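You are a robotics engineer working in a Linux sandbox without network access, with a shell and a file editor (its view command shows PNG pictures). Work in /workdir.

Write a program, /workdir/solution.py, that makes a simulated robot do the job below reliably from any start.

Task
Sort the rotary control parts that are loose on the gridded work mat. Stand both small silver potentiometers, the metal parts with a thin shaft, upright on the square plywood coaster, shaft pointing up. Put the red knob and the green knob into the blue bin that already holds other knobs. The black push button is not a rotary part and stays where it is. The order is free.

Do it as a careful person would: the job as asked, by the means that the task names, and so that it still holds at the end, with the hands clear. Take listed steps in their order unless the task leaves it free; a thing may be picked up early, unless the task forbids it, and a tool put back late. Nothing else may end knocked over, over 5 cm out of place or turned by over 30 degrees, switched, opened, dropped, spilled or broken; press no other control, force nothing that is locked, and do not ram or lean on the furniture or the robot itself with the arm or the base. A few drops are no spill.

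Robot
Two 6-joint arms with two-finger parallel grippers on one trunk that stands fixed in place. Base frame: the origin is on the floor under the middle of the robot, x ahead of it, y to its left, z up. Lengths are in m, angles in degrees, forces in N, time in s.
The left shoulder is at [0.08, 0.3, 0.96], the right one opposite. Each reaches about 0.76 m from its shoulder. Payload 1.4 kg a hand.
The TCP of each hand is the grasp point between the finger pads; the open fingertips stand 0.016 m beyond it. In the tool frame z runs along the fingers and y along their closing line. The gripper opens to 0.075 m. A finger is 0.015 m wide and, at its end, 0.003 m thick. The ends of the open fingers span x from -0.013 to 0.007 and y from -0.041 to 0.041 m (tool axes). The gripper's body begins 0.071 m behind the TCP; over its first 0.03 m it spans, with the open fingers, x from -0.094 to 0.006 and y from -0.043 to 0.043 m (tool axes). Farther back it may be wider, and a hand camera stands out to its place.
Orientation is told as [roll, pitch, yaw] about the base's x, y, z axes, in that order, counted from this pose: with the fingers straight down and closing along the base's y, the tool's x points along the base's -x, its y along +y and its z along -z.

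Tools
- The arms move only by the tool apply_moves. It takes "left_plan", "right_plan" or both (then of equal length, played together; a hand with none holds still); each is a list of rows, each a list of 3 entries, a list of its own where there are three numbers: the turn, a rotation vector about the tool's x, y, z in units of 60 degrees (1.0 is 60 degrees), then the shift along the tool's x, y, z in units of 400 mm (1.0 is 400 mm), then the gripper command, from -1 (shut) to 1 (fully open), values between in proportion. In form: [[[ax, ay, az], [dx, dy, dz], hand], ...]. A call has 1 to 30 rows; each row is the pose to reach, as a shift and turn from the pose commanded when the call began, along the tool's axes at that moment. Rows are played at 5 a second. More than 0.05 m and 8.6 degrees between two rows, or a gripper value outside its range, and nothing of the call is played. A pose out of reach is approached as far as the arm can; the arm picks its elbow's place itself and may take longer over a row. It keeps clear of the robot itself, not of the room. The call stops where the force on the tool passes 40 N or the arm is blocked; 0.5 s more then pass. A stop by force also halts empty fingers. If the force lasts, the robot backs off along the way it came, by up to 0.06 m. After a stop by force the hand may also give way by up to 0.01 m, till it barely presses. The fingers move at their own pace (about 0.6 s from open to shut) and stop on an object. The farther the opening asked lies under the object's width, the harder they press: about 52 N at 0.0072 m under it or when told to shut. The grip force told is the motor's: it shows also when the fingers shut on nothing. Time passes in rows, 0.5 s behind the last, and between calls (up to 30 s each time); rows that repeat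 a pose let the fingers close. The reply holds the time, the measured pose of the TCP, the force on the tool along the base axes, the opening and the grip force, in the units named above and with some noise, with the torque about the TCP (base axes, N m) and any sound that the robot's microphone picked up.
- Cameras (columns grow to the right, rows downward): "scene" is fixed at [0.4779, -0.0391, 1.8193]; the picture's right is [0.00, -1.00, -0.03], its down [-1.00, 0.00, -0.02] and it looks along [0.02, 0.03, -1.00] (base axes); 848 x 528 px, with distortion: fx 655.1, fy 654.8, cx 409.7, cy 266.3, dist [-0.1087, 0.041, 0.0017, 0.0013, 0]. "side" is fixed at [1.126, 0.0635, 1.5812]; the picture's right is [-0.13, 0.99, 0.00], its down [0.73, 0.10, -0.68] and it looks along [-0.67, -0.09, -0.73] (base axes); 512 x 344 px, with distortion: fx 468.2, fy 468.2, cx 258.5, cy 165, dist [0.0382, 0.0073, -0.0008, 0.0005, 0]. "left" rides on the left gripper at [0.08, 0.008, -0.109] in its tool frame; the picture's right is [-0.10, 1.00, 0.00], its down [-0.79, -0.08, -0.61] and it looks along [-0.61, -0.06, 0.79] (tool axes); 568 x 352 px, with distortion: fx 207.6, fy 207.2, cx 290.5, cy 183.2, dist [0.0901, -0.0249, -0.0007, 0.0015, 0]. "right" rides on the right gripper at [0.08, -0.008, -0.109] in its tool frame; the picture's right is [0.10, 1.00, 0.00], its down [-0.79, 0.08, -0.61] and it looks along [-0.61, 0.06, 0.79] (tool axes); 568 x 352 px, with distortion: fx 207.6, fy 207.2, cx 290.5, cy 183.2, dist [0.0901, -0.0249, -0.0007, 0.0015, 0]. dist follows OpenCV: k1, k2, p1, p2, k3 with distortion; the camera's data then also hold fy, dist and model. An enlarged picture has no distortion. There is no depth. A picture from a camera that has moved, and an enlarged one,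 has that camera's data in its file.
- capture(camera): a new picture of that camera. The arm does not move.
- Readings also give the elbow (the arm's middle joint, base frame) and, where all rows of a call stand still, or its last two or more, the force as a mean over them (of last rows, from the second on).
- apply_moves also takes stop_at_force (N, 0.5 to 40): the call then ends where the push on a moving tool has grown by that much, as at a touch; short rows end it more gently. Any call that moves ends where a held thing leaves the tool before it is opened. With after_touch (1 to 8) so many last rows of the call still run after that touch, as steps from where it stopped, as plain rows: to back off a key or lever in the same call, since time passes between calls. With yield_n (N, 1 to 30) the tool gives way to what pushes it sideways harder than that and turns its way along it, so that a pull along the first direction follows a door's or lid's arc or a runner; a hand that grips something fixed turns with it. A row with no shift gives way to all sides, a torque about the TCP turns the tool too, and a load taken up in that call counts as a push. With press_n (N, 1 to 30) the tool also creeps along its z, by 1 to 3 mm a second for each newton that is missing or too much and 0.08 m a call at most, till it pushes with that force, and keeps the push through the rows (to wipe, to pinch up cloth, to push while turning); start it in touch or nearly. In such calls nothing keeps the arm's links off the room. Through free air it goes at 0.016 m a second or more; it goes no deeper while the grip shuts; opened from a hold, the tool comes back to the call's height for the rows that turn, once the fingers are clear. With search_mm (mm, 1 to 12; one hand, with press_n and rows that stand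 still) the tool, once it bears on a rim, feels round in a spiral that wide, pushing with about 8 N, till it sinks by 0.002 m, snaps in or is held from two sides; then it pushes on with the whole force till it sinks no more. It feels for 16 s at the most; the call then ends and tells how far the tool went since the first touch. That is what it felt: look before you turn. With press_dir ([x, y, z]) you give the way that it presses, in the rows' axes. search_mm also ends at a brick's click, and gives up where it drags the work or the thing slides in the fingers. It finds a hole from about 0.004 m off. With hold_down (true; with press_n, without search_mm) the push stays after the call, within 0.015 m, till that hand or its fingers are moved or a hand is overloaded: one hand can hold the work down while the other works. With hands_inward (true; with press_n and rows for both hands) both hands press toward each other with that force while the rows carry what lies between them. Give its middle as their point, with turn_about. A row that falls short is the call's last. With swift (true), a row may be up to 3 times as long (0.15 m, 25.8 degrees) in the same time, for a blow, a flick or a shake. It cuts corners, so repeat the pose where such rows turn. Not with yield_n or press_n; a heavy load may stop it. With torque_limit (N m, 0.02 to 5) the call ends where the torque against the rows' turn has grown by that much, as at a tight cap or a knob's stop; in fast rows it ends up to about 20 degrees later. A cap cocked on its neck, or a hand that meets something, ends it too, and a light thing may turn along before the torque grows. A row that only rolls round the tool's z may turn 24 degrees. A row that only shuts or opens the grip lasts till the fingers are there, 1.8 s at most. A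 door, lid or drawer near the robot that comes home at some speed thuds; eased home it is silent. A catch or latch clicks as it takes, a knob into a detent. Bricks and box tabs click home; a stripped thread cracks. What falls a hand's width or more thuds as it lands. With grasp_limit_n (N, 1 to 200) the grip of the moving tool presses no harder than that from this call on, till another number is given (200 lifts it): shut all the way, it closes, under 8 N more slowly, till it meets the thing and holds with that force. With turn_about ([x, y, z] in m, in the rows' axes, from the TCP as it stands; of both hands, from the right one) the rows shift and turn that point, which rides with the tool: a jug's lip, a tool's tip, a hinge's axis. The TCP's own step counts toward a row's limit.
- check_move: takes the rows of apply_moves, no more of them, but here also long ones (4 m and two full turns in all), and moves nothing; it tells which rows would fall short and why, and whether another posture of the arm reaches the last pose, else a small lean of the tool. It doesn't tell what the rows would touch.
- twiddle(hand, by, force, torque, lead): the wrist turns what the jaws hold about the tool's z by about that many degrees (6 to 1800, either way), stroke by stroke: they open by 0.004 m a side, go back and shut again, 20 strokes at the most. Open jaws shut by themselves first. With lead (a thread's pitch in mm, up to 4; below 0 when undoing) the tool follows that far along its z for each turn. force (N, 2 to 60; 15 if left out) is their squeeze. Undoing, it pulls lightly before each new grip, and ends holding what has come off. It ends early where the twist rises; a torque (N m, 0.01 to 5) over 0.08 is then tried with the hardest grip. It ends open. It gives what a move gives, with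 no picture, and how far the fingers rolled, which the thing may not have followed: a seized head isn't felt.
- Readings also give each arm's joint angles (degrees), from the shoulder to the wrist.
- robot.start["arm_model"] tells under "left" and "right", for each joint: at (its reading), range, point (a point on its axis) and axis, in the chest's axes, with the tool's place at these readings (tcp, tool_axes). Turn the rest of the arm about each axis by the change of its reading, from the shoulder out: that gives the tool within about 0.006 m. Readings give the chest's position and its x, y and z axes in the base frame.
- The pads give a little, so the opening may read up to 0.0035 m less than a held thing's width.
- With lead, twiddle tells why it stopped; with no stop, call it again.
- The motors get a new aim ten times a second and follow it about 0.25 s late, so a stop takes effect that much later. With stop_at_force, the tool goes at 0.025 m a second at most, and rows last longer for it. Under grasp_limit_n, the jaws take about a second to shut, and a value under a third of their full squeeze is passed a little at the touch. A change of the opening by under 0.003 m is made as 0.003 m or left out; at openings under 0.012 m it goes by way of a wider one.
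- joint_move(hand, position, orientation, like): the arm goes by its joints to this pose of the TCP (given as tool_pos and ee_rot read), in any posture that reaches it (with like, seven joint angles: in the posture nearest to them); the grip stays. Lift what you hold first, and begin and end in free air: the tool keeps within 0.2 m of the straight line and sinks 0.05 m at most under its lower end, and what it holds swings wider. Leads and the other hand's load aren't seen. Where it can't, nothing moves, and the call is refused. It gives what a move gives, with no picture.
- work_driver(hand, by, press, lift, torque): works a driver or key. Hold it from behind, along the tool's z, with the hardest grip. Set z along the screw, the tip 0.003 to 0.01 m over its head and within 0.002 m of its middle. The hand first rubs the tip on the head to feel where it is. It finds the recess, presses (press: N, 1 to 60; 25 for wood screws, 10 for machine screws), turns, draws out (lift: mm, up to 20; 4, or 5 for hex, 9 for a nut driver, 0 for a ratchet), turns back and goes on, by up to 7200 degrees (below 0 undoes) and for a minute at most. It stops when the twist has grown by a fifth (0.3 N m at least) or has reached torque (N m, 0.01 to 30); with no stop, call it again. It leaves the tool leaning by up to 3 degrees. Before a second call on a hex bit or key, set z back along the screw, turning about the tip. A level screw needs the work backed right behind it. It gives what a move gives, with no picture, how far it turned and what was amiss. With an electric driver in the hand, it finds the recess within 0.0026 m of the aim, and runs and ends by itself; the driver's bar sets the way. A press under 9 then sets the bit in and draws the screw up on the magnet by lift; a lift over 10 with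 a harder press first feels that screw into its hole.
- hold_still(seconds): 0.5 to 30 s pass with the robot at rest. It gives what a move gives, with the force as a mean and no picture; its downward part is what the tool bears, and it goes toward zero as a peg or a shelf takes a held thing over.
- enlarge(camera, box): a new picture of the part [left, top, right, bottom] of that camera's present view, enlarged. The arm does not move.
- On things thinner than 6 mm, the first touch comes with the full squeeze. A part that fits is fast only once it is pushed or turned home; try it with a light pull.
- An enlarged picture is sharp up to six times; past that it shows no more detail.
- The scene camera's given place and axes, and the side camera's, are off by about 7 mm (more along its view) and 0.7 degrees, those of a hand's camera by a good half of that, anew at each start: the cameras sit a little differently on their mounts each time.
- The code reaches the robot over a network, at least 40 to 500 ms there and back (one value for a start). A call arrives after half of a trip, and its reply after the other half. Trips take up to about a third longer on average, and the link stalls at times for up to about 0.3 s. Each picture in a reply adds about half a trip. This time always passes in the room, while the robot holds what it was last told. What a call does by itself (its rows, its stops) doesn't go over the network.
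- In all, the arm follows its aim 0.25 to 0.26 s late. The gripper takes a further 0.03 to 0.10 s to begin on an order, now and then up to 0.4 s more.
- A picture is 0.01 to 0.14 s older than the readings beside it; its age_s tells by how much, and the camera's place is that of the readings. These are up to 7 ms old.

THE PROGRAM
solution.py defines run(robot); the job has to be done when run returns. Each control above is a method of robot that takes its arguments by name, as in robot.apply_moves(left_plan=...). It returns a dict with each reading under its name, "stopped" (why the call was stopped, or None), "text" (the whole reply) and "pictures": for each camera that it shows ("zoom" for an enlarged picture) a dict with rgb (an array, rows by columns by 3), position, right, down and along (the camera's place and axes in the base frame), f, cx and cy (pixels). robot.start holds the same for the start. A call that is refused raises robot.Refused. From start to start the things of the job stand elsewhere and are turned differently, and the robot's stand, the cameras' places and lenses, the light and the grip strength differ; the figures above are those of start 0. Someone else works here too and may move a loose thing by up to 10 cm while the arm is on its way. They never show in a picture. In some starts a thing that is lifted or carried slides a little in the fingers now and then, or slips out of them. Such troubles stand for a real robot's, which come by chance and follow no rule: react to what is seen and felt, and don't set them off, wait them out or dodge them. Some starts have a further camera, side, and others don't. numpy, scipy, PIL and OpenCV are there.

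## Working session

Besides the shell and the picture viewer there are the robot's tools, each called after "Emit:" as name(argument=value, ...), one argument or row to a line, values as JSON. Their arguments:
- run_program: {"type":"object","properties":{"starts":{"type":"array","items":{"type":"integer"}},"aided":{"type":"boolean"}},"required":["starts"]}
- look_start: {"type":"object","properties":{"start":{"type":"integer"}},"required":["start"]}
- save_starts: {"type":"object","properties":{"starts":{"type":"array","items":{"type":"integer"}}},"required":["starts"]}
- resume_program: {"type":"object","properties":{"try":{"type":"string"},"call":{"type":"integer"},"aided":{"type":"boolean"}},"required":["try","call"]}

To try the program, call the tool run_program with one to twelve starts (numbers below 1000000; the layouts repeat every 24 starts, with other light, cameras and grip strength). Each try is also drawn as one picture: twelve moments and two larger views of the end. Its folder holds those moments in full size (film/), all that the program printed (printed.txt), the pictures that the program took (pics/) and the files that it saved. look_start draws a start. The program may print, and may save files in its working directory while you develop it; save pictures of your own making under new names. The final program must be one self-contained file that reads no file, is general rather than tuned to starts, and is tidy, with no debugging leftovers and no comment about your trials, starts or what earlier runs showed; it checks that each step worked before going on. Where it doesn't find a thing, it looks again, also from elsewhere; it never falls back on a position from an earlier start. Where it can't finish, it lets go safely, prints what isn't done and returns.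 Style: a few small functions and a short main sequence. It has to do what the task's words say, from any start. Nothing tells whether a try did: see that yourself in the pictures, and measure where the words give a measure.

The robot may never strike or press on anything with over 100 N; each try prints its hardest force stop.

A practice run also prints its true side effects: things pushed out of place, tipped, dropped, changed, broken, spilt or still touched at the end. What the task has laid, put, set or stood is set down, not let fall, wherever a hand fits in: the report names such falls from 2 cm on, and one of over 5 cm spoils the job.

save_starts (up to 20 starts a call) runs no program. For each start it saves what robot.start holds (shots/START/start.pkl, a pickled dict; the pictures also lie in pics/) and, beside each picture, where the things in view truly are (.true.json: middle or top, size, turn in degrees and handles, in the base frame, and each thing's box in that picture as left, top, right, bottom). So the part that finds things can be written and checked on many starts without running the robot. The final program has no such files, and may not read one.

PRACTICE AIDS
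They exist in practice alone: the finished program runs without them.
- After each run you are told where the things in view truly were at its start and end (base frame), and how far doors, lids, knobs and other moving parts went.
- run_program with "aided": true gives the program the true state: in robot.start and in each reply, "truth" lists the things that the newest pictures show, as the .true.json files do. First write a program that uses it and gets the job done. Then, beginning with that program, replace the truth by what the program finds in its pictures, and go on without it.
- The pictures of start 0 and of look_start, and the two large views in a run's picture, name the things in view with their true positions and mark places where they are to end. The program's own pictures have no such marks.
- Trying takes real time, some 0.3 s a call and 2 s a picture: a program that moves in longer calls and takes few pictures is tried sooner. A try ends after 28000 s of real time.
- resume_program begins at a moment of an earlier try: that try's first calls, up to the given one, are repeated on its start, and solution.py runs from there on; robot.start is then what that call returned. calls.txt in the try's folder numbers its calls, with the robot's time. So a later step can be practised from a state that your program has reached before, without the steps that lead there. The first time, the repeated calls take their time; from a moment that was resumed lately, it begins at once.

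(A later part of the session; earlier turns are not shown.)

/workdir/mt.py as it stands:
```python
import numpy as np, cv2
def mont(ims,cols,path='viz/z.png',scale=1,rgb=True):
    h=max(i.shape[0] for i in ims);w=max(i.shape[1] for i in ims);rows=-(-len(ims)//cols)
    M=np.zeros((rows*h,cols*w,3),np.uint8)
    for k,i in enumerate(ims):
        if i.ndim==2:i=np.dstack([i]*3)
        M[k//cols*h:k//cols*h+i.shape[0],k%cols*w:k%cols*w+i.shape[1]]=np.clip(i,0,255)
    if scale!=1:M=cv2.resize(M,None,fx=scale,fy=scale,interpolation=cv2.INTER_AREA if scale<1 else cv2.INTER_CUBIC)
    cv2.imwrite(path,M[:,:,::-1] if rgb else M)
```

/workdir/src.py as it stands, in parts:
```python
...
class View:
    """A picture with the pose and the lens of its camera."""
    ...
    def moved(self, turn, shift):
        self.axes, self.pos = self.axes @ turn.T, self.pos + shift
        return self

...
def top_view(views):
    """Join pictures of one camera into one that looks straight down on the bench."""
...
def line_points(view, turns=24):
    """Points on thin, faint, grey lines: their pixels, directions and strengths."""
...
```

Emit:
run_program(
  starts=[98,101,105,106,110,119],
)

```text
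start 98: the program ran to its end; ended at 467 s after 202 calls; force stops 0; side effects: knob s3 on the floor; picture: runs/015_start98/film.png
truly, at the start (base frame, m): potentiometer middle [0.675, 0.165, 0.824], turned -97.0 degrees; plywood coaster middle [0.782, 0.207, 0.815], turned -27.0 degrees; potentiometer middle [0.557, 0.251, 0.824], turned 45.0 degrees; molded knob middle [0.569, -0.032, 0.819], turned -20.0 degrees; bin for knobs top [0.726, -0.08, 0.816], turned -90.0 degrees; molded knob middle [0.712, 0.085, 0.819], turned -106.0 degrees; arcade button middle [0.576, 0.1, 0.823], turned -90.0 degrees; molded knob middle [0.655, -0.114, 0.822], turned -94.0 degrees; molded knob middle [0.655, -0.076, 0.822], turned -87.0 degrees; molded knob middle [0.691, -0.112, 0.822], turned -91.0 degrees; molded knob middle [0.655, -0.039, 0.822], turned -94.0 degrees; molded knob middle [0.691, -0.076, 0.822], turned -88.0 degrees; molded knob middle [0.691, -0.039, 0.822], turned -90.0 degrees; bin for knobs middle [0.726, -0.08, 0.858], turned -90.0 degrees; gridded work mat middle [0.806, 0.165, 0.811], turned -90.0 degrees
truly, at the end (base frame, m): potentiometer middle [0.761, 0.231, 0.829], turned -97.0 degrees; plywood coaster middle [0.782, 0.207, 0.815], turned -26.0 degrees; potentiometer middle [0.741, 0.194, 0.829], turned 46.0 degrees; molded knob middle [0.724, -0.102, 0.822], turned -73.0 degrees; bin for knobs top [0.726, -0.08, 0.816], turned -90.0 degrees; molded knob middle [0.464, -0.082, 0.008], turned 137.0 degrees; arcade button middle [0.576, 0.1, 0.823], turned -90.0 degrees
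truly, parts that move: middle cabinet first drawer slides from 0 (shut) to 383 (open) mm: 0 at the start, 0 to 0 on the way, 0 at the end; wide cabinet first drawer slides from 0 (shut) to 317 (open) mm: 0 at the start, 0 to 0 on the way, 0 at the end

start 101: the program ran to its end; ended at 347 s after 155 calls; force stops 0; side effects: none; picture: runs/015_start101/film.png
truly, at the start (base frame, m): potentiometer middle [0.515, 0.306, 0.824], turned -144.0 degrees; plywood coaster middle [0.701, 0.267, 0.815], turned 143.0 degrees; potentiometer middle [0.56, 0.402, 0.824], turned -145.0 degrees; molded knob middle [0.555, 0.022, 0.819], turned -38.0 degrees; bin for knobs top [0.705, 0.043, 0.816], turned -90.0 degrees; molded knob middle [0.683, 0.138, 0.819], turned -104.0 degrees; molded knob middle [0.634, 0.009, 0.822], turned -94.0 degrees; molded knob middle [0.67, 0.011, 0.822], turned -91.0 degrees; molded knob middle [0.634, 0.047, 0.822], turned -87.0 degrees; molded knob middle [0.67, 0.047, 0.822], turned -88.0 degrees
truly, at the end (base frame, m): potentiometer middle [0.672, 0.262, 0.829], turned -159.0 degrees; plywood coaster middle [0.701, 0.267, 0.815], turned 143.0 degrees; potentiometer middle [0.705, 0.273, 0.829], turned -157.0 degrees; molded knob middle [0.714, 0.023, 0.822], turned -30.0 degrees; bin for knobs top [0.705, 0.043, 0.816], turned -90.0 degrees; molded knob middle [0.698, 0.064, 0.822], turned -35.0 degrees; arcade button middle [0.555, 0.223, 0.823], turned -90.0 degrees
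truly, parts that move: wide cabinet first drawer slides from 0 (shut) to 317 (open) mm: 0 at the start, 0 to 0 on the way, 0 at the end; middle cabinet first drawer slides from 0 (shut) to 383 (open) mm: 0 at the start, 0 to 0 on the way, 0 at the end; middle cabinet second drawer slides from 0 (shut) to 383 (open) mm: 0 at the start, 0 to 0 on the way, 0 at the end

start 105: the program ran to its end; ended at 525 s after 238 calls; force stops 0; side effects: none; picture: runs/015_start105/film.png
truly, at the start (base frame, m): potentiometer middle [0.727, 0.233, 0.824], turned -68.0 degrees; plywood coaster middle [0.684, 0.357, 0.815], turned 74.0 degrees; potentiometer middle [0.598, 0.4, 0.824], turned -20.0 degrees; molded knob middle [0.666, -0.084, 0.819], turned 61.0 degrees; bin for knobs top [0.755, 0.012, 0.816], turned -90.0 degrees; molded knob middle [0.621, 0.122, 0.819], turned 53.0 degrees; arcade button middle [0.605, 0.192, 0.823], turned -90.0 degrees; molded knob middle [0.684, 0.053, 0.822], turned -94.0 degrees; molded knob middle [0.684, -0.022, 0.822], turned -94.0 degrees; molded knob middle [0.684, 0.016, 0.822], turned -87.0 degrees; molded knob middle [0.72, 0.053, 0.822], turned -90.0 degrees; molded knob middle [0.72, -0.02, 0.822], turned -91.0 degrees; molded knob middle [0.72, 0.016, 0.822], turned -88.0 degrees; gridded work mat middle [0.835, 0.257, 0.811], turned -90.0 degrees
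truly, at the end (base frame, m): potentiometer middle [0.689, 0.345, 0.829], turned -58.0 degrees; plywood coaster middle [0.684, 0.357, 0.815], turned 74.0 degrees; potentiometer middle [0.657, 0.343, 0.829], turned -28.0 degrees; molded knob middle [0.722, 0.009, 0.846], turned 62.0 degrees; bin for knobs top [0.755, 0.012, 0.816], turned -90.0 degrees; molded knob middle [0.729, 0.01, 0.834], turned 64.0 degrees; arcade button middle [0.605, 0.192, 0.823], turned -90.0 degrees
truly, parts that move: wide cabinet first drawer slides from 0 (shut) to 317 (open) mm: 0 at the start, 0 to 0 on the way, 0 at the end; middle cabinet first drawer slides from 0 (shut) to 383 (open) mm: 0 at the start, 0 to 0 on the way, 0 at the end

start 106: the program ran to its end; ended at 542 s after 255 calls; force stops 0; side effects: none; picture: runs/015_start106/film.png
truly, at the start (base frame, m): potentiometer middle [0.572, 0.167, 0.824], turned -170.0 degrees; plywood coaster middle [0.724, 0.352, 0.815], turned 113.0 degrees; potentiometer middle [0.521, 0.381, 0.824], turned -122.0 degrees; molded knob middle [0.559, -0.071, 0.819], turned 150.0 degrees; bin for knobs top [0.705, -0.053, 0.816], turned -90.0 degrees; molded knob middle [0.692, 0.052, 0.819], turned -10.0 degrees; arcade button middle [0.555, 0.127, 0.823], turned -90.0 degrees; molded knob middle [0.634, -0.087, 0.822], turned -94.0 degrees; molded knob middle [0.634, -0.049, 0.822], turned -87.0 degrees; molded knob middle [0.67, -0.085, 0.822], turned -91.0 degrees; molded knob middle [0.67, -0.049, 0.822], turned -88.0 degrees; molded knob middle [0.634, -0.012, 0.822], turned -94.0 degrees; molded knob middle [0.67, -0.012, 0.822], turned -90.0 degrees; bin for knobs middle [0.705, -0.053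, 0.858], turned -90.0 degrees; gridded work mat middle [0.785, 0.192, 0.811], turned -90.0 degrees; middle cabinet first drawer middle [0.697, 0.4, 0.595], slid to 0.0 (shut 0.0, open 0.383)
truly, at the end (base frame, m): potentiometer middle [0.729, 0.365, 0.829], turned -146.0 degrees; plywood coaster middle [0.724, 0.352, 0.815], turned 113.0 degrees; potentiometer middle [0.699, 0.361, 0.829], turned -126.0 degrees; molded knob middle [0.709, -0.032, 0.822], turned 150.0 degrees; bin for knobs top [0.705, -0.053, 0.816], turned -90.0 degrees; molded knob middle [0.701, -0.07, 0.822], turned -50.0 degrees; arcade button middle [0.555, 0.127, 0.823], turned -90.0 degrees
truly, parts that move: middle cabinet first drawer slides from 0 (shut) to 383 (open) mm: 0 at the start, 0 to 0 on the way, 0 at the end; wide cabinet first drawer slides from 0 (shut) to 317 (open) mm: 0 at the start, 0 to 0 on the way, 0 at the end; middle cabinet second drawer slides from 0 (shut) to 383 (open) mm: 0 at the start, 0 to 0 on the way, 0 at the end

start 110: the program ran to its end; ended at 906 s after 404 calls; force stops 0; side effects: none; picture: runs/015_start110/film.png
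truly, at the start (base frame, m): potentiometer middle [0.623, 0.137, 0.824], turned -57.0 degrees; plywood coaster middle [0.731, 0.131, 0.815], turned -74.0 degrees; potentiometer middle [0.584, 0.105, 0.824], turned 179.0 degrees; molded knob middle [0.581, -0.184, 0.819], turned -117.0 degrees; bin for knobs top [0.755, -0.268, 0.816], turned -90.0 degrees; molded knob middle [0.615, -0.3, 0.819], turned -16.0 degrees; molded knob middle [0.684, -0.302, 0.822], turned -94.0 degrees; molded knob middle [0.684, -0.264, 0.822], turned -87.0 degrees; molded knob middle [0.684, -0.227, 0.822], turned -94.0 degrees; arcade button middle [0.605, -0.088, 0.823], turned -90.0 degrees; molded knob middle [0.72, -0.3, 0.822], turned -91.0 degrees; molded knob middle [0.72, -0.264, 0.822], turned -88.0 degrees; molded knob middle [0.72, -0.227, 0.822], turned -90.0 degrees; bin for knobs middle [0.755, -0.268, 0.858], turned -90.0 degrees
truly, at the end (base frame, m): potentiometer middle [0.715, 0.103, 0.829], turned -44.0 degrees; plywood coaster middle [0.731, 0.131, 0.815], turned -74.0 degrees; potentiometer middle [0.703, 0.146, 0.829], turned -169.0 degrees; molded knob middle [0.567, -0.227, 0.819], turned -107.0 degrees; bin for knobs top [0.755, -0.268, 0.816], turned -90.0 degrees; molded knob middle [0.751, -0.286, 0.822], turned -19.0 degrees; molded knob middle [0.684, -0.302, 0.822], turned -94.0 degrees; molded knob middle [0.684, -0.264, 0.822], turned -87.0 degrees; molded knob middle [0.684, -0.227, 0.822], turned -94.0 degrees; arcade button middle [0.605, -0.088, 0.823], turned -90.0 degrees
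truly, parts that move: middle cabinet first drawer slides from 0 (shut) to 383 (open) mm: 0 at the start, 0 to 0 on the way, 0 at the end; wide cabinet first drawer slides from 0 (shut) to 317 (open) mm: 0 at the start, 0 to 0 on the way, 0 at the end; middle cabinet second drawer slides from 0 (shut) to 383 (open) mm: 0 at the start, 0 to 0 on the way, 0 at the end

start 119: the program ran to its end; ended at 314 s after 147 calls; force stops 0; side effects: none; picture: runs/015_start119/film.png
truly, at the start (base frame, m): potentiometer middle [0.539, -0.032, 0.824], turned -134.0 degrees; plywood coaster middle [0.766, 0.151, 0.815], turned -120.0 degrees; potentiometer middle [0.646, 0.205, 0.824], turned 38.0 degrees; molded knob middle [0.54, -0.332, 0.819], turned 16.0 degrees; bin for knobs top [0.705, -0.256, 0.816], turned -90.0 degrees; molded knob middle [0.627, -0.145, 0.819], turned 61.0 degrees; molded knob middle [0.634, -0.29, 0.822], turned -94.0 degrees; molded knob middle [0.634, -0.252, 0.822], turned -87.0 degrees; molded knob middle [0.634, -0.215, 0.822], turned -94.0 degrees; molded knob middle [0.67, -0.288, 0.822], turned -91.0 degrees; arcade button middle [0.555, -0.076, 0.823], turned -90.0 degrees; molded knob middle [0.67, -0.252, 0.822], turned -88.0 degrees; molded knob middle [0.67, -0.215, 0.822], turned -90.0 degrees; bin for knobs middle [0.705, -0.256, 0.858], turned -90.0 degrees; middle cabinet first drawer middle [0.697, 0.4, 0.595], slid to 0.0 (shut 0.0, open 0.383)
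truly, at the end (base frame, m): potentiometer middle [0.752, 0.183, 0.829], turned -116.0 degrees; plywood coaster middle [0.766, 0.151, 0.815], turned -120.0 degrees; potentiometer middle [0.739, 0.142, 0.829], turned 32.0 degrees; molded knob middle [0.713, -0.255, 0.822], turned 18.0 degrees; bin for knobs top [0.705, -0.256, 0.816], turned -90.0 degrees; molded knob middle [0.738, -0.277, 0.822], turned 49.0 degrees; molded knob middle [0.634, -0.29, 0.822], turned -94.0 degrees; molded knob middle [0.634, -0.252, 0.822], turned -87.0 degrees; molded knob middle [0.634, -0.215, 0.822], turned -94.0 degrees; molded knob middle [0.67, -0.288, 0.822], turned -91.0 degrees; molded knob middle [0.67, -0.252, 0.822], turned -88.0 degrees; arcade button middle [0.555, -0.076, 0.823], turned -90.0 degrees; molded knob middle [0.67, -0.215, 0.822], turned -90.0 degrees; bin for knobs middle [0.705, -0.256, 0.858], turned -90.0 degrees
truly, parts that move: middle cabinet first drawer slides from 0 (shut) to 383 (open) mm: 0 at the start, 0 to 0 on the way, 0 at the end; wide cabinet first drawer slides from 0 (shut) to 317 (open) mm: 0 at the start, 0 to 0 on the way, 0 at the end
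```

```bash
cd /workdir; for d in runs/015*; do echo == $d; grep -E "JOB|Looking|Giving|SEARCH|confirm|set down|stopped|Not in|All four" $d/printed.txt | cut -c1-120 | sed 's/^ *//; s/potentiometer/pot/' | tr '\n' ';' | sed 's/;JOB/\nJOB/g; s/  */ /g'; echo; done
```

```text
== runs/015_start101
JOB left first pot [0.5226 0.3027 0.813 ] -> [0.6803 0.2597 0.818 ] 2.0844;confirm first pot 0.72 [0.3 0. 0. ];confirm coaster 0.75 [ 4.2 -2.1 0. ];set down [1.3 0.7 1.5];SEARCH for ['second pot']
JOB left first pot [0.5673 0.3981 0.813 ] -> [0.7142 0.2715 0.818 ] 1.8368;confirm first pot 0.68 [-0.3 0.6 0. ];confirm coaster 0.72 [ 3.9 -2.1 0. ];set down [-0.5 1.8 0.6]
JOB left green knob [0.5625 0.019 0.813 ] -> [0.7217 0.0185 0.823 ] 15.1982;confirm green knob 0.85 [-0.3 0.6 0. ];confirm bin 0.61 [ 2.8 -1.6 0. ];set down [-0.7 -1.3 -1.3]
JOB left red knob [0.6906 0.135 0.813 ] -> [0.7106 0.0627 0.83 ] 18.1297;confirm red knob 0.9 [ 0.1 -0.6 0. ];confirm bin 0.67 [ 1.5 -0.3 0. ];set down [-1.2 -0.2 -2.6];All four parts are in their places.;
== runs/015_start105
JOB left first pot [0.591 0.4003 0.813 ] -> [0.6517 0.3434 0.818 ] 2.0384;confirm first pot 0.69 [-0.3 -0.1 0. ];confirm coaster 0.78 [ 4.6 -1.5 0. ];set down [-0.7 0.9 -0.3]
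JOB left first pot [0.7202 0.2334 0.813 ] -> [0.6834 0.3447 0.818 ] 2.1965;confirm first pot 0.66 [0.3 0.2 0. ];confirm coaster 0.82 [0.6 0. 0. ];set down [ 0.9 -1.7 -0.1]
JOB left red knob [0.6129 0.1223 0.813 ] -> [0.7118 0.0132 0.836 ] 41.2472;confirm red knob 0.85 [ 0.9 -0.3 0. ];confirm bin 0.53 [3. 0.3 0. ];set down [ 0.1 -0.3 -0.7]
JOB right green knob [ 0.6584 -0.0837 0.813 ] -> [ 0.56 -0.03 0.813] 57.6997;confirm green knob 0.73 [-0.4 1.2 0. ];set down [-2.1 0.7 -2.7]
JOB left green knob [ 0.5568 -0.0312 0.813 ] -> [0.7116 0.0126 0.836 ] 50.3618;confirm green knob 0.75 [0.5 0.8 0. ];confirm bin 0.51 [3.1 1.1 0. ];set down [ 1.6 -1.7 3.5];SEARCH for ['bin'];SEARCH for ['bin'];SEARCH for ['bin'];SEARCH for ['bin'];SEARCH for ['bin'];SEARCH for ['bin'];Not in place: red knob, green knob;
== runs/015_start106
JOB left first pot [0.5283 0.3852 0.813 ] -> [0.7043 0.3674 0.818 ] 2.2942;confirm first pot 0.62 [-0.8 0.6 0. ];confirm coaster 0.77 [4.8 0.6 0. ];set down [ 3.4 0.7 -0.4]
JOB left first pot [0.5785 0.1725 0.813 ] -> [0.7361 0.3698 0.818 ] 2.902;confirm first pot 0.65 [ 0.4 -0.6 0. ];confirm coaster 0.77 [0.3 0. 0. ];set down [1.8 0.3 1.2]
JOB right green knob [ 0.5658 -0.0656 0.813 ] -> [ 0.7208 -0.0249 0.823 ] 15.4633;confirm green knob 0.71 [0.9 0.5 0. ];confirm bin 0.57 [ 1.3 -0.8 0. ];set down [-0.2 -1.8 -0.5]
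JOB left red knob [0.6989 0.0573 0.813 ] -> [0.53 0.03 0.813] 21.7114;confirm red knob 0.85 [ 0.1 -1.6 0. ];set down [ 0.2 2.8 -2.5]
JOB right red knob [0.5244 0.0329 0.813 ] -> [ 0.7097 -0.0692 0.83 ] 13.9437;confirm red knob 0.8 [-0.6 0.5 0. ];confirm bin 0.63 [ 1.7 -0.1 0. ];set down [-0.5 0.7 -1.2];SEARCH for ['bin'];SEARCH for ['bin'];SEARCH for ['bin'];SEARCH for ['bin'];SEARCH for ['bin'];SEARCH for ['bin'];Not in place: red knob, green knob;
== runs/015_start110
JOB left first pot [0.5911 0.1034 0.813 ] -> [0.7133 0.1434 0.818 ] 3.0537;confirm first pot 0.61 [0. 0.1 0. ];confirm coaster 0.69 [ 6.6 -1. 0. ];set down [-0.3 -1.7 1.2]
JOB left first pot [0.6301 0.1354 0.813 ] -> [0.7245 0.1048 0.818 ] 3.623;confirm first pot 0.56 [ 0.8 -0.2 0. ];confirm coaster 0.72 [7.5 2.4 0. ];set down [-0. -0.3 1.3]
JOB right red knob [ 0.6229 -0.3003 0.813 ] -> [ 0.7617 -0.2904 0.83 ] 12.0418;confirm red knob 0.87 [ 0.4 -0.5 0. ];confirm bin 0.58 [ 0.1 -0.5 0. ];set down [-0. -0.1 -0.6]
JOB right green knob [ 0.5903 -0.1848 0.813 ] -> [ 0.7604 -0.2454 0.836 ] 29.1288;confirm green knob 0.07 [7. 6.1 0. ];Looking again: the green knob is not where it should be.
JOB right green knob [ 0.584 -0.2355 0.813 ] -> [ 0.7604 -0.2455 0.836 ] 29.1195;confirm green knob 0.67 [-0.8 0.3 0. ];confirm bin 0.3 [ 1.3 -1. 0. ];Looking again: the bin is not where it should be.;set down [ 0.7 -0.5 0.4]
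JOB right green knob [ 0.5809 -0.2337 0.813 ] -> [ 0.7604 -0.2455 0.836 ] 29.0666;confirm green knob 0.67 [-0.6 0.6 0. ];confirm bin 0.29 [ 1.8 -1.2 0. ];Looking again: the bin is not where it should be.;set down [1.3 1.1 1.4]
JOB right green knob [ 0.5809 -0.2313 0.813 ] -> [ 0.7604 -0.2455 0.836 ] 29.0743;confirm green knob 0.67 [-0.8 0.2 0. ];confirm bin 0.3 [ 2.2 -1.2 0. ];Looking again: the bin is not where it should be.;set down [ 0.7 -0.7 1.4]
JOB right green knob [ 0.5792 -0.232 0.813 ] -> [ 0.7604 -0.2455 0.836 ] 29.0749;confirm green knob 0.68 [-0.6 0.2 0. ];confirm bin 0.29 [ 3.9 -1.5 0. ];Looking again: the bin is not where it should be.;set down [1.8 1.2 0.2]
JOB right green knob [ 0.5795 -0.2315 0.813 ] -> [ 0.7604 -0.2455 0.836 ] 29.0706;confirm green knob 0.66 [-0.6 0.2 0. ];confirm bin 0.28 [4.4 2.1 0. ];Looking again: the bin is not where it should be.;set down [-0.6 0.8 0.7]
JOB right green knob [ 0.5779 -0.2309 0.813 ] -> [ 0.7604 -0.2455 0.836 ] 29.0727;confirm green knob 0.67 [-0.9 0.2 0. ];confirm bin 0.3 [ 1.5 -0.9 0. ];Looking again: the bin is not where it should be.;set down [ 1.6 -0.3 0.4]
JOB right green knob [ 0.579 -0.229 0.813] -> [ 0.7604 -0.2455 0.836 ] 29.0771;confirm green knob 0.67 [-0.5 0. 0. ];confirm bin 0.26 [3.9 1.8 0. ];Looking again: the bin is not where it should be.;set down [ 0.5 -0.5 1.3]
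JOB right green knob [ 0.5769 -0.2285 0.813 ] -> [ 0.7604 -0.2455 0.836 ] 29.0686;confirm green knob 0.67 [-0.6 0.3 0. ];confirm bin 0.26 [-6.3 0.3 0. ];Looking again: the bin is not where it should be.;set down [ 0.1 -1.4 -0.2]
JOB right green knob [ 0.5754 -0.229 0.813 ] -> [ 0.7604 -0.2455 0.836 ] 29.0674;confirm green knob 0.71 [-1.3 -0.2 0. ];confirm bin 0.29 [ 4.2 -1.7 0. ];Looking again: the bin is not where it should be.;set down [ 1.3 -1.3 0.1]
JOB right green knob [ 0.5759 -0.2292 0.813 ] -> [ 0.7604 -0.2455 0.836 ] 29.0703;confirm green knob 0.7 [-1.4 0.2 0. ];confirm bin 0.29 [ 4.5 -1.2 0. ];Looking again: the bin is not where it should be.;set down [-0.7 -0.7 0.1];Not in place: green knob;
== runs/015_start119
JOB right green knob [ 0.5398 -0.3338 0.813 ] -> [ 0.7038 -0.2572 0.823 ] 4.2694;confirm green knob 0.72 [0.1 1. 0. ];confirm bin 0.66 [ 2.1 -0.1 0. ];set down [ 0.1 -0.5 -1.3]
JOB left second pot [ 0.5394 -0.0334 0.813 ] -> [0.7498 0.1817 0.818 ] 5.4907;confirm second pot 0.66 [ 0.3 -0.7 0. ];confirm coaster 0.74 [ 7.5 -5.1 0. ];set down [-1.2 -0.5 -0.5]
JOB left first pot [0.6459 0.2035 0.813 ] -> [0.7387 0.1419 0.818 ] 3.6307;confirm first pot 0.66 [ 0.3 -1.2 0. ];confirm coaster 0.71 [ 0.3 -0.9 0. ];set down [ 1.1 -1.6 -0.4]
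JOB right red knob [ 0.627 -0.1471 0.813 ] -> [ 0.7398 -0.2792 0.823 ] 8.7584;confirm red knob 0.81 [0.9 0.9 0. ];confirm bin 0.54 [ 0.9 -0.3 0. ];set down [ 1.3 1.6 -3.7];All four parts are in their places.;
== runs/015_start98
JOB left second pot [0.5583 0.2436 0.813 ] -> [0.743 0.1862 0.818 ] 6.815;confirm second pot 0.63 [0. 0.2 0. ];confirm coaster 0.73 [ 7.5 -2.6 0. ];set down [0.9 0.7 1.3]
JOB left first pot [0.6762 0.1578 0.813 ] -> [0.761 0.2221 0.818 ] 6.13;confirm first pot 0.6 [ 1. -0.5 0. ];confirm coaster 0.72 [ 7.5 -4.5 0. ];set down [ 1.1 1.5 -0.5]
JOB right green knob [ 0.571 -0.0386 0.813 ] -> [ 0.7251 -0.1087 0.83 ] 17.3546;confirm green knob 0.67 [-0.1 -0.1 0. ];confirm bin 0.61 [ 2.1 -0.5 0. ];set down [ 0. -0.2 -1. ]
JOB left red knob [0.7134 0.0781 0.813 ] -> [0.5 0.03 0.813] 34.4034;confirm red knob 0.77 [ 1.5 -0.9 0. ];set down [ 0.1 0.1 -0.6];SEARCH for ['red knob'];SEARCH for ['red knob'];SEARCH for ['red knob'];SEARCH for ['red knob'];SEARCH for ['red knob'];SEARCH for ['red knob'];Not in place: red knob;
```

```bash
cd /workdir; grep -n "mat edges" runs/015_start98/printed.txt; awk '/JOB left red/{f=1} f' runs/015_start98/printed.txt | cut -c1-170 | head -34; ls runs/015_start98/pics | grep png | tr '\n' ' ' | cut -c1-1800
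```

```text
6:mat edges [ 0.4211 -0.4152  0.9352  0.5959] crossing [ 0.2741 -0.0538]
JOB left red knob [0.7134 0.0781 0.813 ] -> [0.5   0.03  0.813] 34.4034
    route cost 0.6009 via [0.2991 0.3788 0.9423] [0.6397 0.1011 0.8799]
    move 48 to [0.6397 0.1011 0.8799] err [-0.9  0.1 -0.5] bend 62 F [-2.0, 1.0, 1.8] w 0.0416 t 286.8
    move 14 to [0.6951 0.084  0.8599] err [ 0.5  0.9 -0.3] bend 33 F [-8.3, 2.2, -0.3] w 0.0416 t 290.4
    grid [1049 1194] 0.94 turn [0.31 0.11 0.22] h 0.0535
    locate: camera [1.8 1.2 0.7] tcp [1.9 1.7 0.2] dq [-1.1  0.1  0.1 -0.4  3.1 -1.6] [-0.2 -7.2 -1.5]
    confirm red knob 0.77 [ 1.5 -0.9  0. ]
    move 10 to [0.7082 0.08   0.8295] err [-0.1 -1.   1.2] bend 26 F [0.9, -0.1, 1.2] w 0.0416 t 294.1
    grip 0 w 0.0269 26.9 at [0.7079 0.0779 0.8307] F [-4.1, 1.8, 1.5]
    move 10 to [0.6966 0.0831 0.8599] err [-2.4  1.4 -3.1] bend 34 F [-5.9, 1.5, -2.1] w 0.0269 t 299.6
    route cost 0.7038 via [0.6942 0.0845 0.8568] [0.484  0.0392 0.8621]
    move 32 to [0.484  0.0392 0.8621] err [-1.4  0.   2. ] bend 96 F [5.0, -2.7, -0.5] w 0.0269 t 307.9
    grid [239 384] 0.81 turn [ 0.   -0.2   0.07] h 0.0714
    locate: camera [ 1.1  1.7 -1.1] tcp [ 1.3  1.9 -0.7] dq [-1.1 -0.   0.1 -0.4  3.2 -1.7] [ 0.5 -5.4 -3.6]
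    move 6 to [0.4904 0.0365 0.8433] err [ 0.9  0.5 -1.8] bend 94 F [-2.9, 0.8, 2.4] w 0.0269 t 310.6
    move 4 to [0.494  0.0334 0.8316] err [ 0.5 -0.1 -0.1] bend 94 F [-2.8, 0.8, 0.4] w 0.0269 t 312.3
    set down [ 0.1  0.1 -0.6]
    grip 0.035 w 0.035 0.1 at [0.4946 0.0332 0.8316] F [-3.3, 2.2, 0.5]
    move 8 to [0.484  0.0392 0.8621] err [-0.   0.4  1.4] bend 95 F [5.2, -2.5, -1.3] w 0.035 t 316.9
    route cost 0.4778 via [0.484  0.0396 0.8635] [0.3  0.38 0.94]
    move 43 to [0.3  0.38 0.94] err [-1.3 -0.6  2.3] bend 102 F [1.9, 0.2, 1.2] w 0.035 t 327.8
   bin [ 0.7863 -0.0867  0.813 ] 1 0.9 0.56
   coaster [0.7834 0.1996 0.813 ] -27 0.9 0.77
   red [0.9386 0.6059 0.813 ] 0.0 0.26
   green [ 0.7255 -0.1091  0.816 ] 0.87 0.8
   button [(array([0.577 , 0.0927, 0.813 ]), 0.63), (array([0.4823, 0.1424, 0.813 ]), 0.24)]
   pots [(0.8609, 0.3503, 0.813, 0.36, 0.46), (0.4877, 0.5235, 0.813, 0.53, 0.34), (0.4299, 0.5747, 0.813, 0.34, 0.32), (0.7664, 0.2731, 0.813, 0.33, 0.61), (0.4838, 0.46
SEARCH for ['red knob']
    route cost 0.272 via [0.2989 0.3792 0.9423] [0.4511 0.2    0.945 ]
    move 29 to [0.4511 0.2    0.945 ] err [-0.1  1.1 -0.9] bend 88 F [-4.1, 0.5, -1.4] w 0.035 t 341.8
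    grid [528 455] 0.8 turn [-0.56 -1.61 -0.15] h 0.1853
    locate: camera [-7.9 -0.6 -4.2] tcp [-6.4 -1.5 -0.6] dq [-1.3 -0.8  0.2 -1.4  3.1 -1.5] [ -8.9  -4.  -10.1]
   bin [ 0.7753 -0.1979  0.813 ] -29 0.57 0.16
   coaster [0.8014 0.1587 0.813 ] -2 0.69 0.33
000_left.png 000_right.png 000_scene.png 000_side.png 009_zoom.png 010_zoom.png 011_zoom.png 012_zoom.png 013_zoom.png 014_zoom.png 015_zoom.png 016_zoom.png 018_zoom.png 019_zoom.png 020_zoom.png 021_zoom.png 022_zoom.png 023_zoom.png 026_zoom.png 027_left.png 033_zoom.png 034_right.png 038_zoom.png 039_zoom.png 040_zoom.png 041_zoom.png 042_zoom.png 043_zoom.png 044_zoom.png 048_left.png 056_left.png 063_left.png 069_zoom.png 070_zoom.png 071_zoom.png 072_zoom.png 073_zoom.png 075_zoom.png 076_zoom.png 081_left.png 089_left.png 095_left.png 102_zoom.png 103_zoom.png 104_zoom.png 105_zoom.png 106_zoom.png 107_zoom.png 108_zoom.png 112_right.png 119_right.png 126_right.png 132_zoom.png 133_zoom.png 134_zoom.png 135_zoom.png 136_zoom.png 137_zoom.png 138_zoom.png 143_left.png 150_left.png 156_left.png 160_zoom.png 161_zoom.png 162_zoom.png 163_zoom.png 164_zoom.png 165_zoom.png 166_zoom.png 169_left.png 170_zoom.png 171_zoom.png 172_zoom.png 173_zoom.png 174_zoom.png 175_zoom.png 180_right.png 181_zoom.png 182_zoom.png 183_zoom.png 184_zoom.png 185_zoom.png 186_zoom.png 192_left.png 193_zoom.png 194_zoom.png 195_zoom.png 196_zoom.png 197_zoom.png 198_zoom.png 205_right.png 206_zoom.png 207_zoom.png 208_zoom.png 209_zoom.png 210_zoom.png 211_zoom.png 217_left.png 218_zoom.png 219_zoom.png 220_zoom.png 221_zoom.png 222_zoom.png 223_zoom.png 228_right.png 229_zoom.png 230_zoom.png 231_zoom.png 232_zoom.png 233_zoom.png 
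```

```bash
cd /workdir && python -c "
import cv2,glob
from mt import mont
d='runs/015_start98/'
f=sorted(glob.glob(d+'film/*'));print([x.split('/')[-1] for x in f])
ims=[cv2.imread(d+'pics/000_scene.png'),cv2.imread(d+'pics/150_left.png')[::-1,::-1],cv2.imread(d+'pics/156_left.png')[::-1,::-1],cv2.imread(d+'pics/143_left.png')[::-1,::-1]]
ims[0]=cv2.resize(ims[0],(568,352))
mont(ims,2,rgb=False)"
```

```text
['00_0s.png', '01_21s.png', '02_50s.png', '03_87s.png', '04_109s.png', '05_144s.png', '06_181s.png', '07_224s.png', '08_282s.png', '09_342s.png', '10_405s.png', '11_467s.png']
```

View /workdir/viz/z.png

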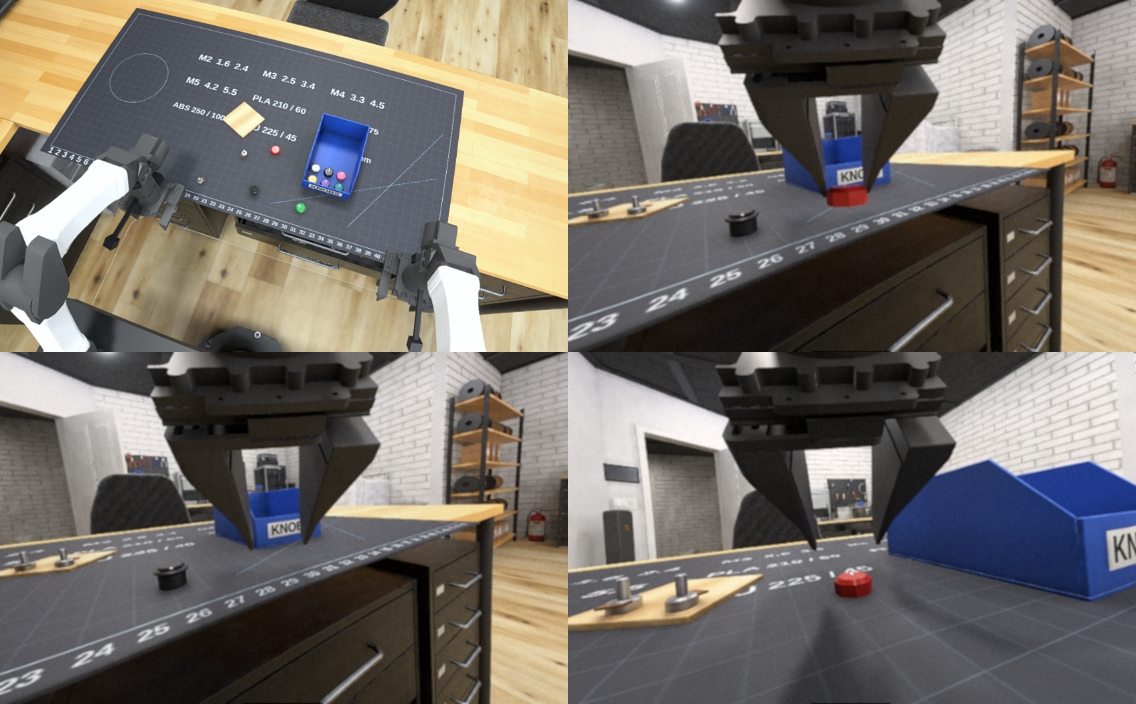

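```bash
cd /workdir && cat runs/015_start98/pics/009_zoom.json | tr -d ' \n' | cut -c1-600; echo; sed -n '8,12p;24,28p' runs/015_start98/calls.txt | cut -c1-140; grep -h -E "^   bin|mat edges" runs/015_start{98,105,106,110}/printed.txt | awk '{$1=$1};1' | tr '\n' ';' | cut -c1-2600
```

```text
{"position":[0.2619,-0.0589,1.7116],"right":[0.3068,-0.9518,0.0],"down":[-0.8695,-0.2803,-0.4066],"along":[0.387,0.1248,-0.9136],"f":1270.8,"cx":1055.5,"cy":685.9,"age_s":0.039}

8 15.6 s enlarge
9 15.9 s enlarge
10 16.2 s enlarge
11 16.6 s enlarge
12 16.9 s enlarge
24 42.0 s apply_moves
25 42.9 s joint_move
26 49.9 s apply_moves
27 50.1 s enlarge
28 50.5 s capture
mat edges [ 0.4211 -0.4152 0.9352 0.5959] crossing [ 0.2741 -0.0538];bin [ 0.7261 -0.0866 0.813 ] 0 0.91 0.75;bin [ 0.7261 -0.0865 0.813 ] 0 0.91 0.74;bin [ 0.7261 -0.0867 0.813 ] 0 0.91 0.75;bin [ 0.7261 -0.0867 0.813 ] 0 0.91 0.75;bin [ 0.7863 -0.0868 0.813 ] 1 0.9 0.55;bin [ 0.7863 -0.0867 0.813 ] 1 0.9 0.56;bin [ 0.7753 -0.1979 0.813 ] -29 0.57 0.16;bin [ 0.7645 -0.1356 0.813 ] 6 0.66 0.18;bin [ 0.6416 -0.1123 0.813 ] -3 0.7 0.19;bin [ 0.7615 -0.1102 0.813 ] 12 0.47 0.16;bin [0.6125 0.0191 0.813 ] -22 0.61 0.21;bin [0.7666 0.025 0.813 ] -28 0.55 0.13;mat edges [ 0.5229 -0.3175 0.9305 0.6275] crossing [0.8896 0.1702];bin [0.7478 0.0132 0.813 ] 0 0.88 0.74;bin [0.7478 0.0132 0.813 ] 0 0.88 0.74;bin [0.7478 0.0132 0.813 ] 0 0.88 0.74;bin [0.7478 0.0132 0.813 ] 0 0.88 0.74;bin [0.7476 0.0126 0.813 ] 0 0.84 0.73;bin [0.7476 0.0126 0.813 ] 0 0.85 0.72;bin [0.7867 0.0125 0.813 ] 0 0.84 0.47;bin [ 0.793 -0.1021 0.813 ] 11 0.55 0.13;bin [0.819 0.1479 0.813 ] 1 0.56 0.16;bin [ 0.7896 -0.0064 0.813 ] -4 0.71 0.25;bin [ 0.7918 -0.0386 0.813 ] 26 0.72 0.16;bin [ 0.8407 -0.1538 0.813 ] -33 0.6 0.24;bin [0.8015 0.174 0.813 ] 33 0.64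 0.09;mat edges [ 0.4875 -0.37 0.9501 0.6109] crossing [0.4568 0.2098];bin [ 0.7108 -0.0469 0.813 ] 0 0.92 0.75;bin [ 0.7108 -0.0469 0.813 ] 0 0.92 0.75;bin [ 0.7108 -0.0469 0.813 ] 0 0.92 0.75;bin [ 0.7108 -0.0469 0.813 ] 0 0.92 0.75;bin [ 0.7107 -0.0472 0.813 ] 0 0.88 0.74;bin [ 0.7107 -0.0472 0.813 ] 0 0.88 0.74;bin [ 0.7437 -0.0472 0.813 ] 0 0.84 0.46;bin [ 0.7953 -0.181 0.813 ] -29 0.53 0.14;bin [ 0.7127 -0.0461 0.813 ] 0 0.58 0.36;bin [ 0.7845 -0.0147 0.813 ] -11 0.74 0.14;bin [ 0.8113 -0.02 0.813 ] 19 0.72 0.19;bin [0.6542 0.0601 0.813 ] -33 0.66 0.2;bin [0.7862 0.1066 0.813 ] 33 0.54 0.24;mat edges [ 0.5376 -0.5985 0.9505 0.5473] crossing [ 0.309 -0.161];bin [ 0.7627 -0.2684 0.813 ] 0 0.91 0.7;bin [ 0.7627 -0.2684 0.813 ] 0 0.91 0.7;bin [ 0.7627 -0.2684 0.813 ] 0 0.91 0.7;bin [ 0.7627 -0.2684 0.813 ] 0 0.91 0.69;bin [ 0.7964 -0.2754 0.813 ] 0 0.87 0.57;bin [ 0.7964 -0.2755 0.813 ] 0 0.87 0.57;bin [ 0.7964 -0.2755 0.813 ] 0 0.87 0.57;bin [ 0.7964 -0.2755 0.813 ] 0 0.87 0.58;bin [ 0.7964 -0.2755 0.813 ] 0 0.87 0.58;bin [ 0.7964 -0.2755 0.813 ] 0 0.87 0.58;bin [ 0.7964 -0.2755 0.813 ] 0 0.87 0.58;bin [ 0.7964 -0.2755 0.813 ] 0 0.87 0.58;bin [ 0.7964 -0.2755 0.813 ] 0 0.87 0.58;bin [ 0.7964 -0.2755 0.813 ] 0 0.87 0.58;bin [ 0.7964 -0.2755 0.813 ] 0 0.87 0.58;bin [ 0.7964 -0.2755 0.813 ] 0 0.87 0.58;
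```

```bash
cd /workdir && cat > rp.py <<'E'
"""replay saved pictures"""
import glob,json,os,pickle,cv2,numpy as np,src
from src import *
L=pickle.load(open('/workdir/layouts.pkl','rb'))
def pic(f):
    j=json.load(open(f[:-4]+'.json'));j['rgb']=cv2.imread(f)[:,:,::-1];return j
def groups(d):
    """scene surveys: lists of files"""
    G=[];first=None
    for f in sorted(glob.glob(d+'/pics/*_zoom.png'),key=lambda f:int(os.path.basename(f).split('_')[0])):
        j=json.load(open(f[:-4]+'.json'))
        if j['position'][2]<1.4:continue
        key=(j['cx'],j['cy'])
        if first is None:first=key
        if key==first:G.append([])
        G[-1].append(f)
    return G
class Fake:
    def __init__(s,d):s.start=dict(pictures=dict(scene=pic(d+'/pics/000_scene.png')));s.G=groups(d)
def tops(d,which=None):
    r=Fake(d);state=dict(i=0)
    class M(Mat):
        def look(m):return top_view([View(pic(f)).moved(m.turn,m.shift) for f in r.G[state['i']]])
    m=M(r)
    for i in (range(len(r.G)) if which is None else which):
        state['i']=i;yield m,m.look()
def start_of(d):return int(d.rstrip('/').split('start')[-1])
E
cat > t8.py <<'E'
from rp import *
from mt import mont
src.LOG=lambda *a:0
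ims=[]
for d in ['runs/015_start98','runs/015_start110','runs/008_start57','runs/008_start69']:
    r=Fake(d);top=top_view([View(pic(f)) for f in r.G[0]])
    uv,al,st=line_points(top);k=st>np.median(st)
    im=top.rgb.copy();
    for p in uv[k].astype(int):cv2.circle(im,tuple(p),2,(255,0,0),-1)
    ims.append(im)
mont(ims,2,scale=.4)
E
python t8.py
```

```text
(no output)
```

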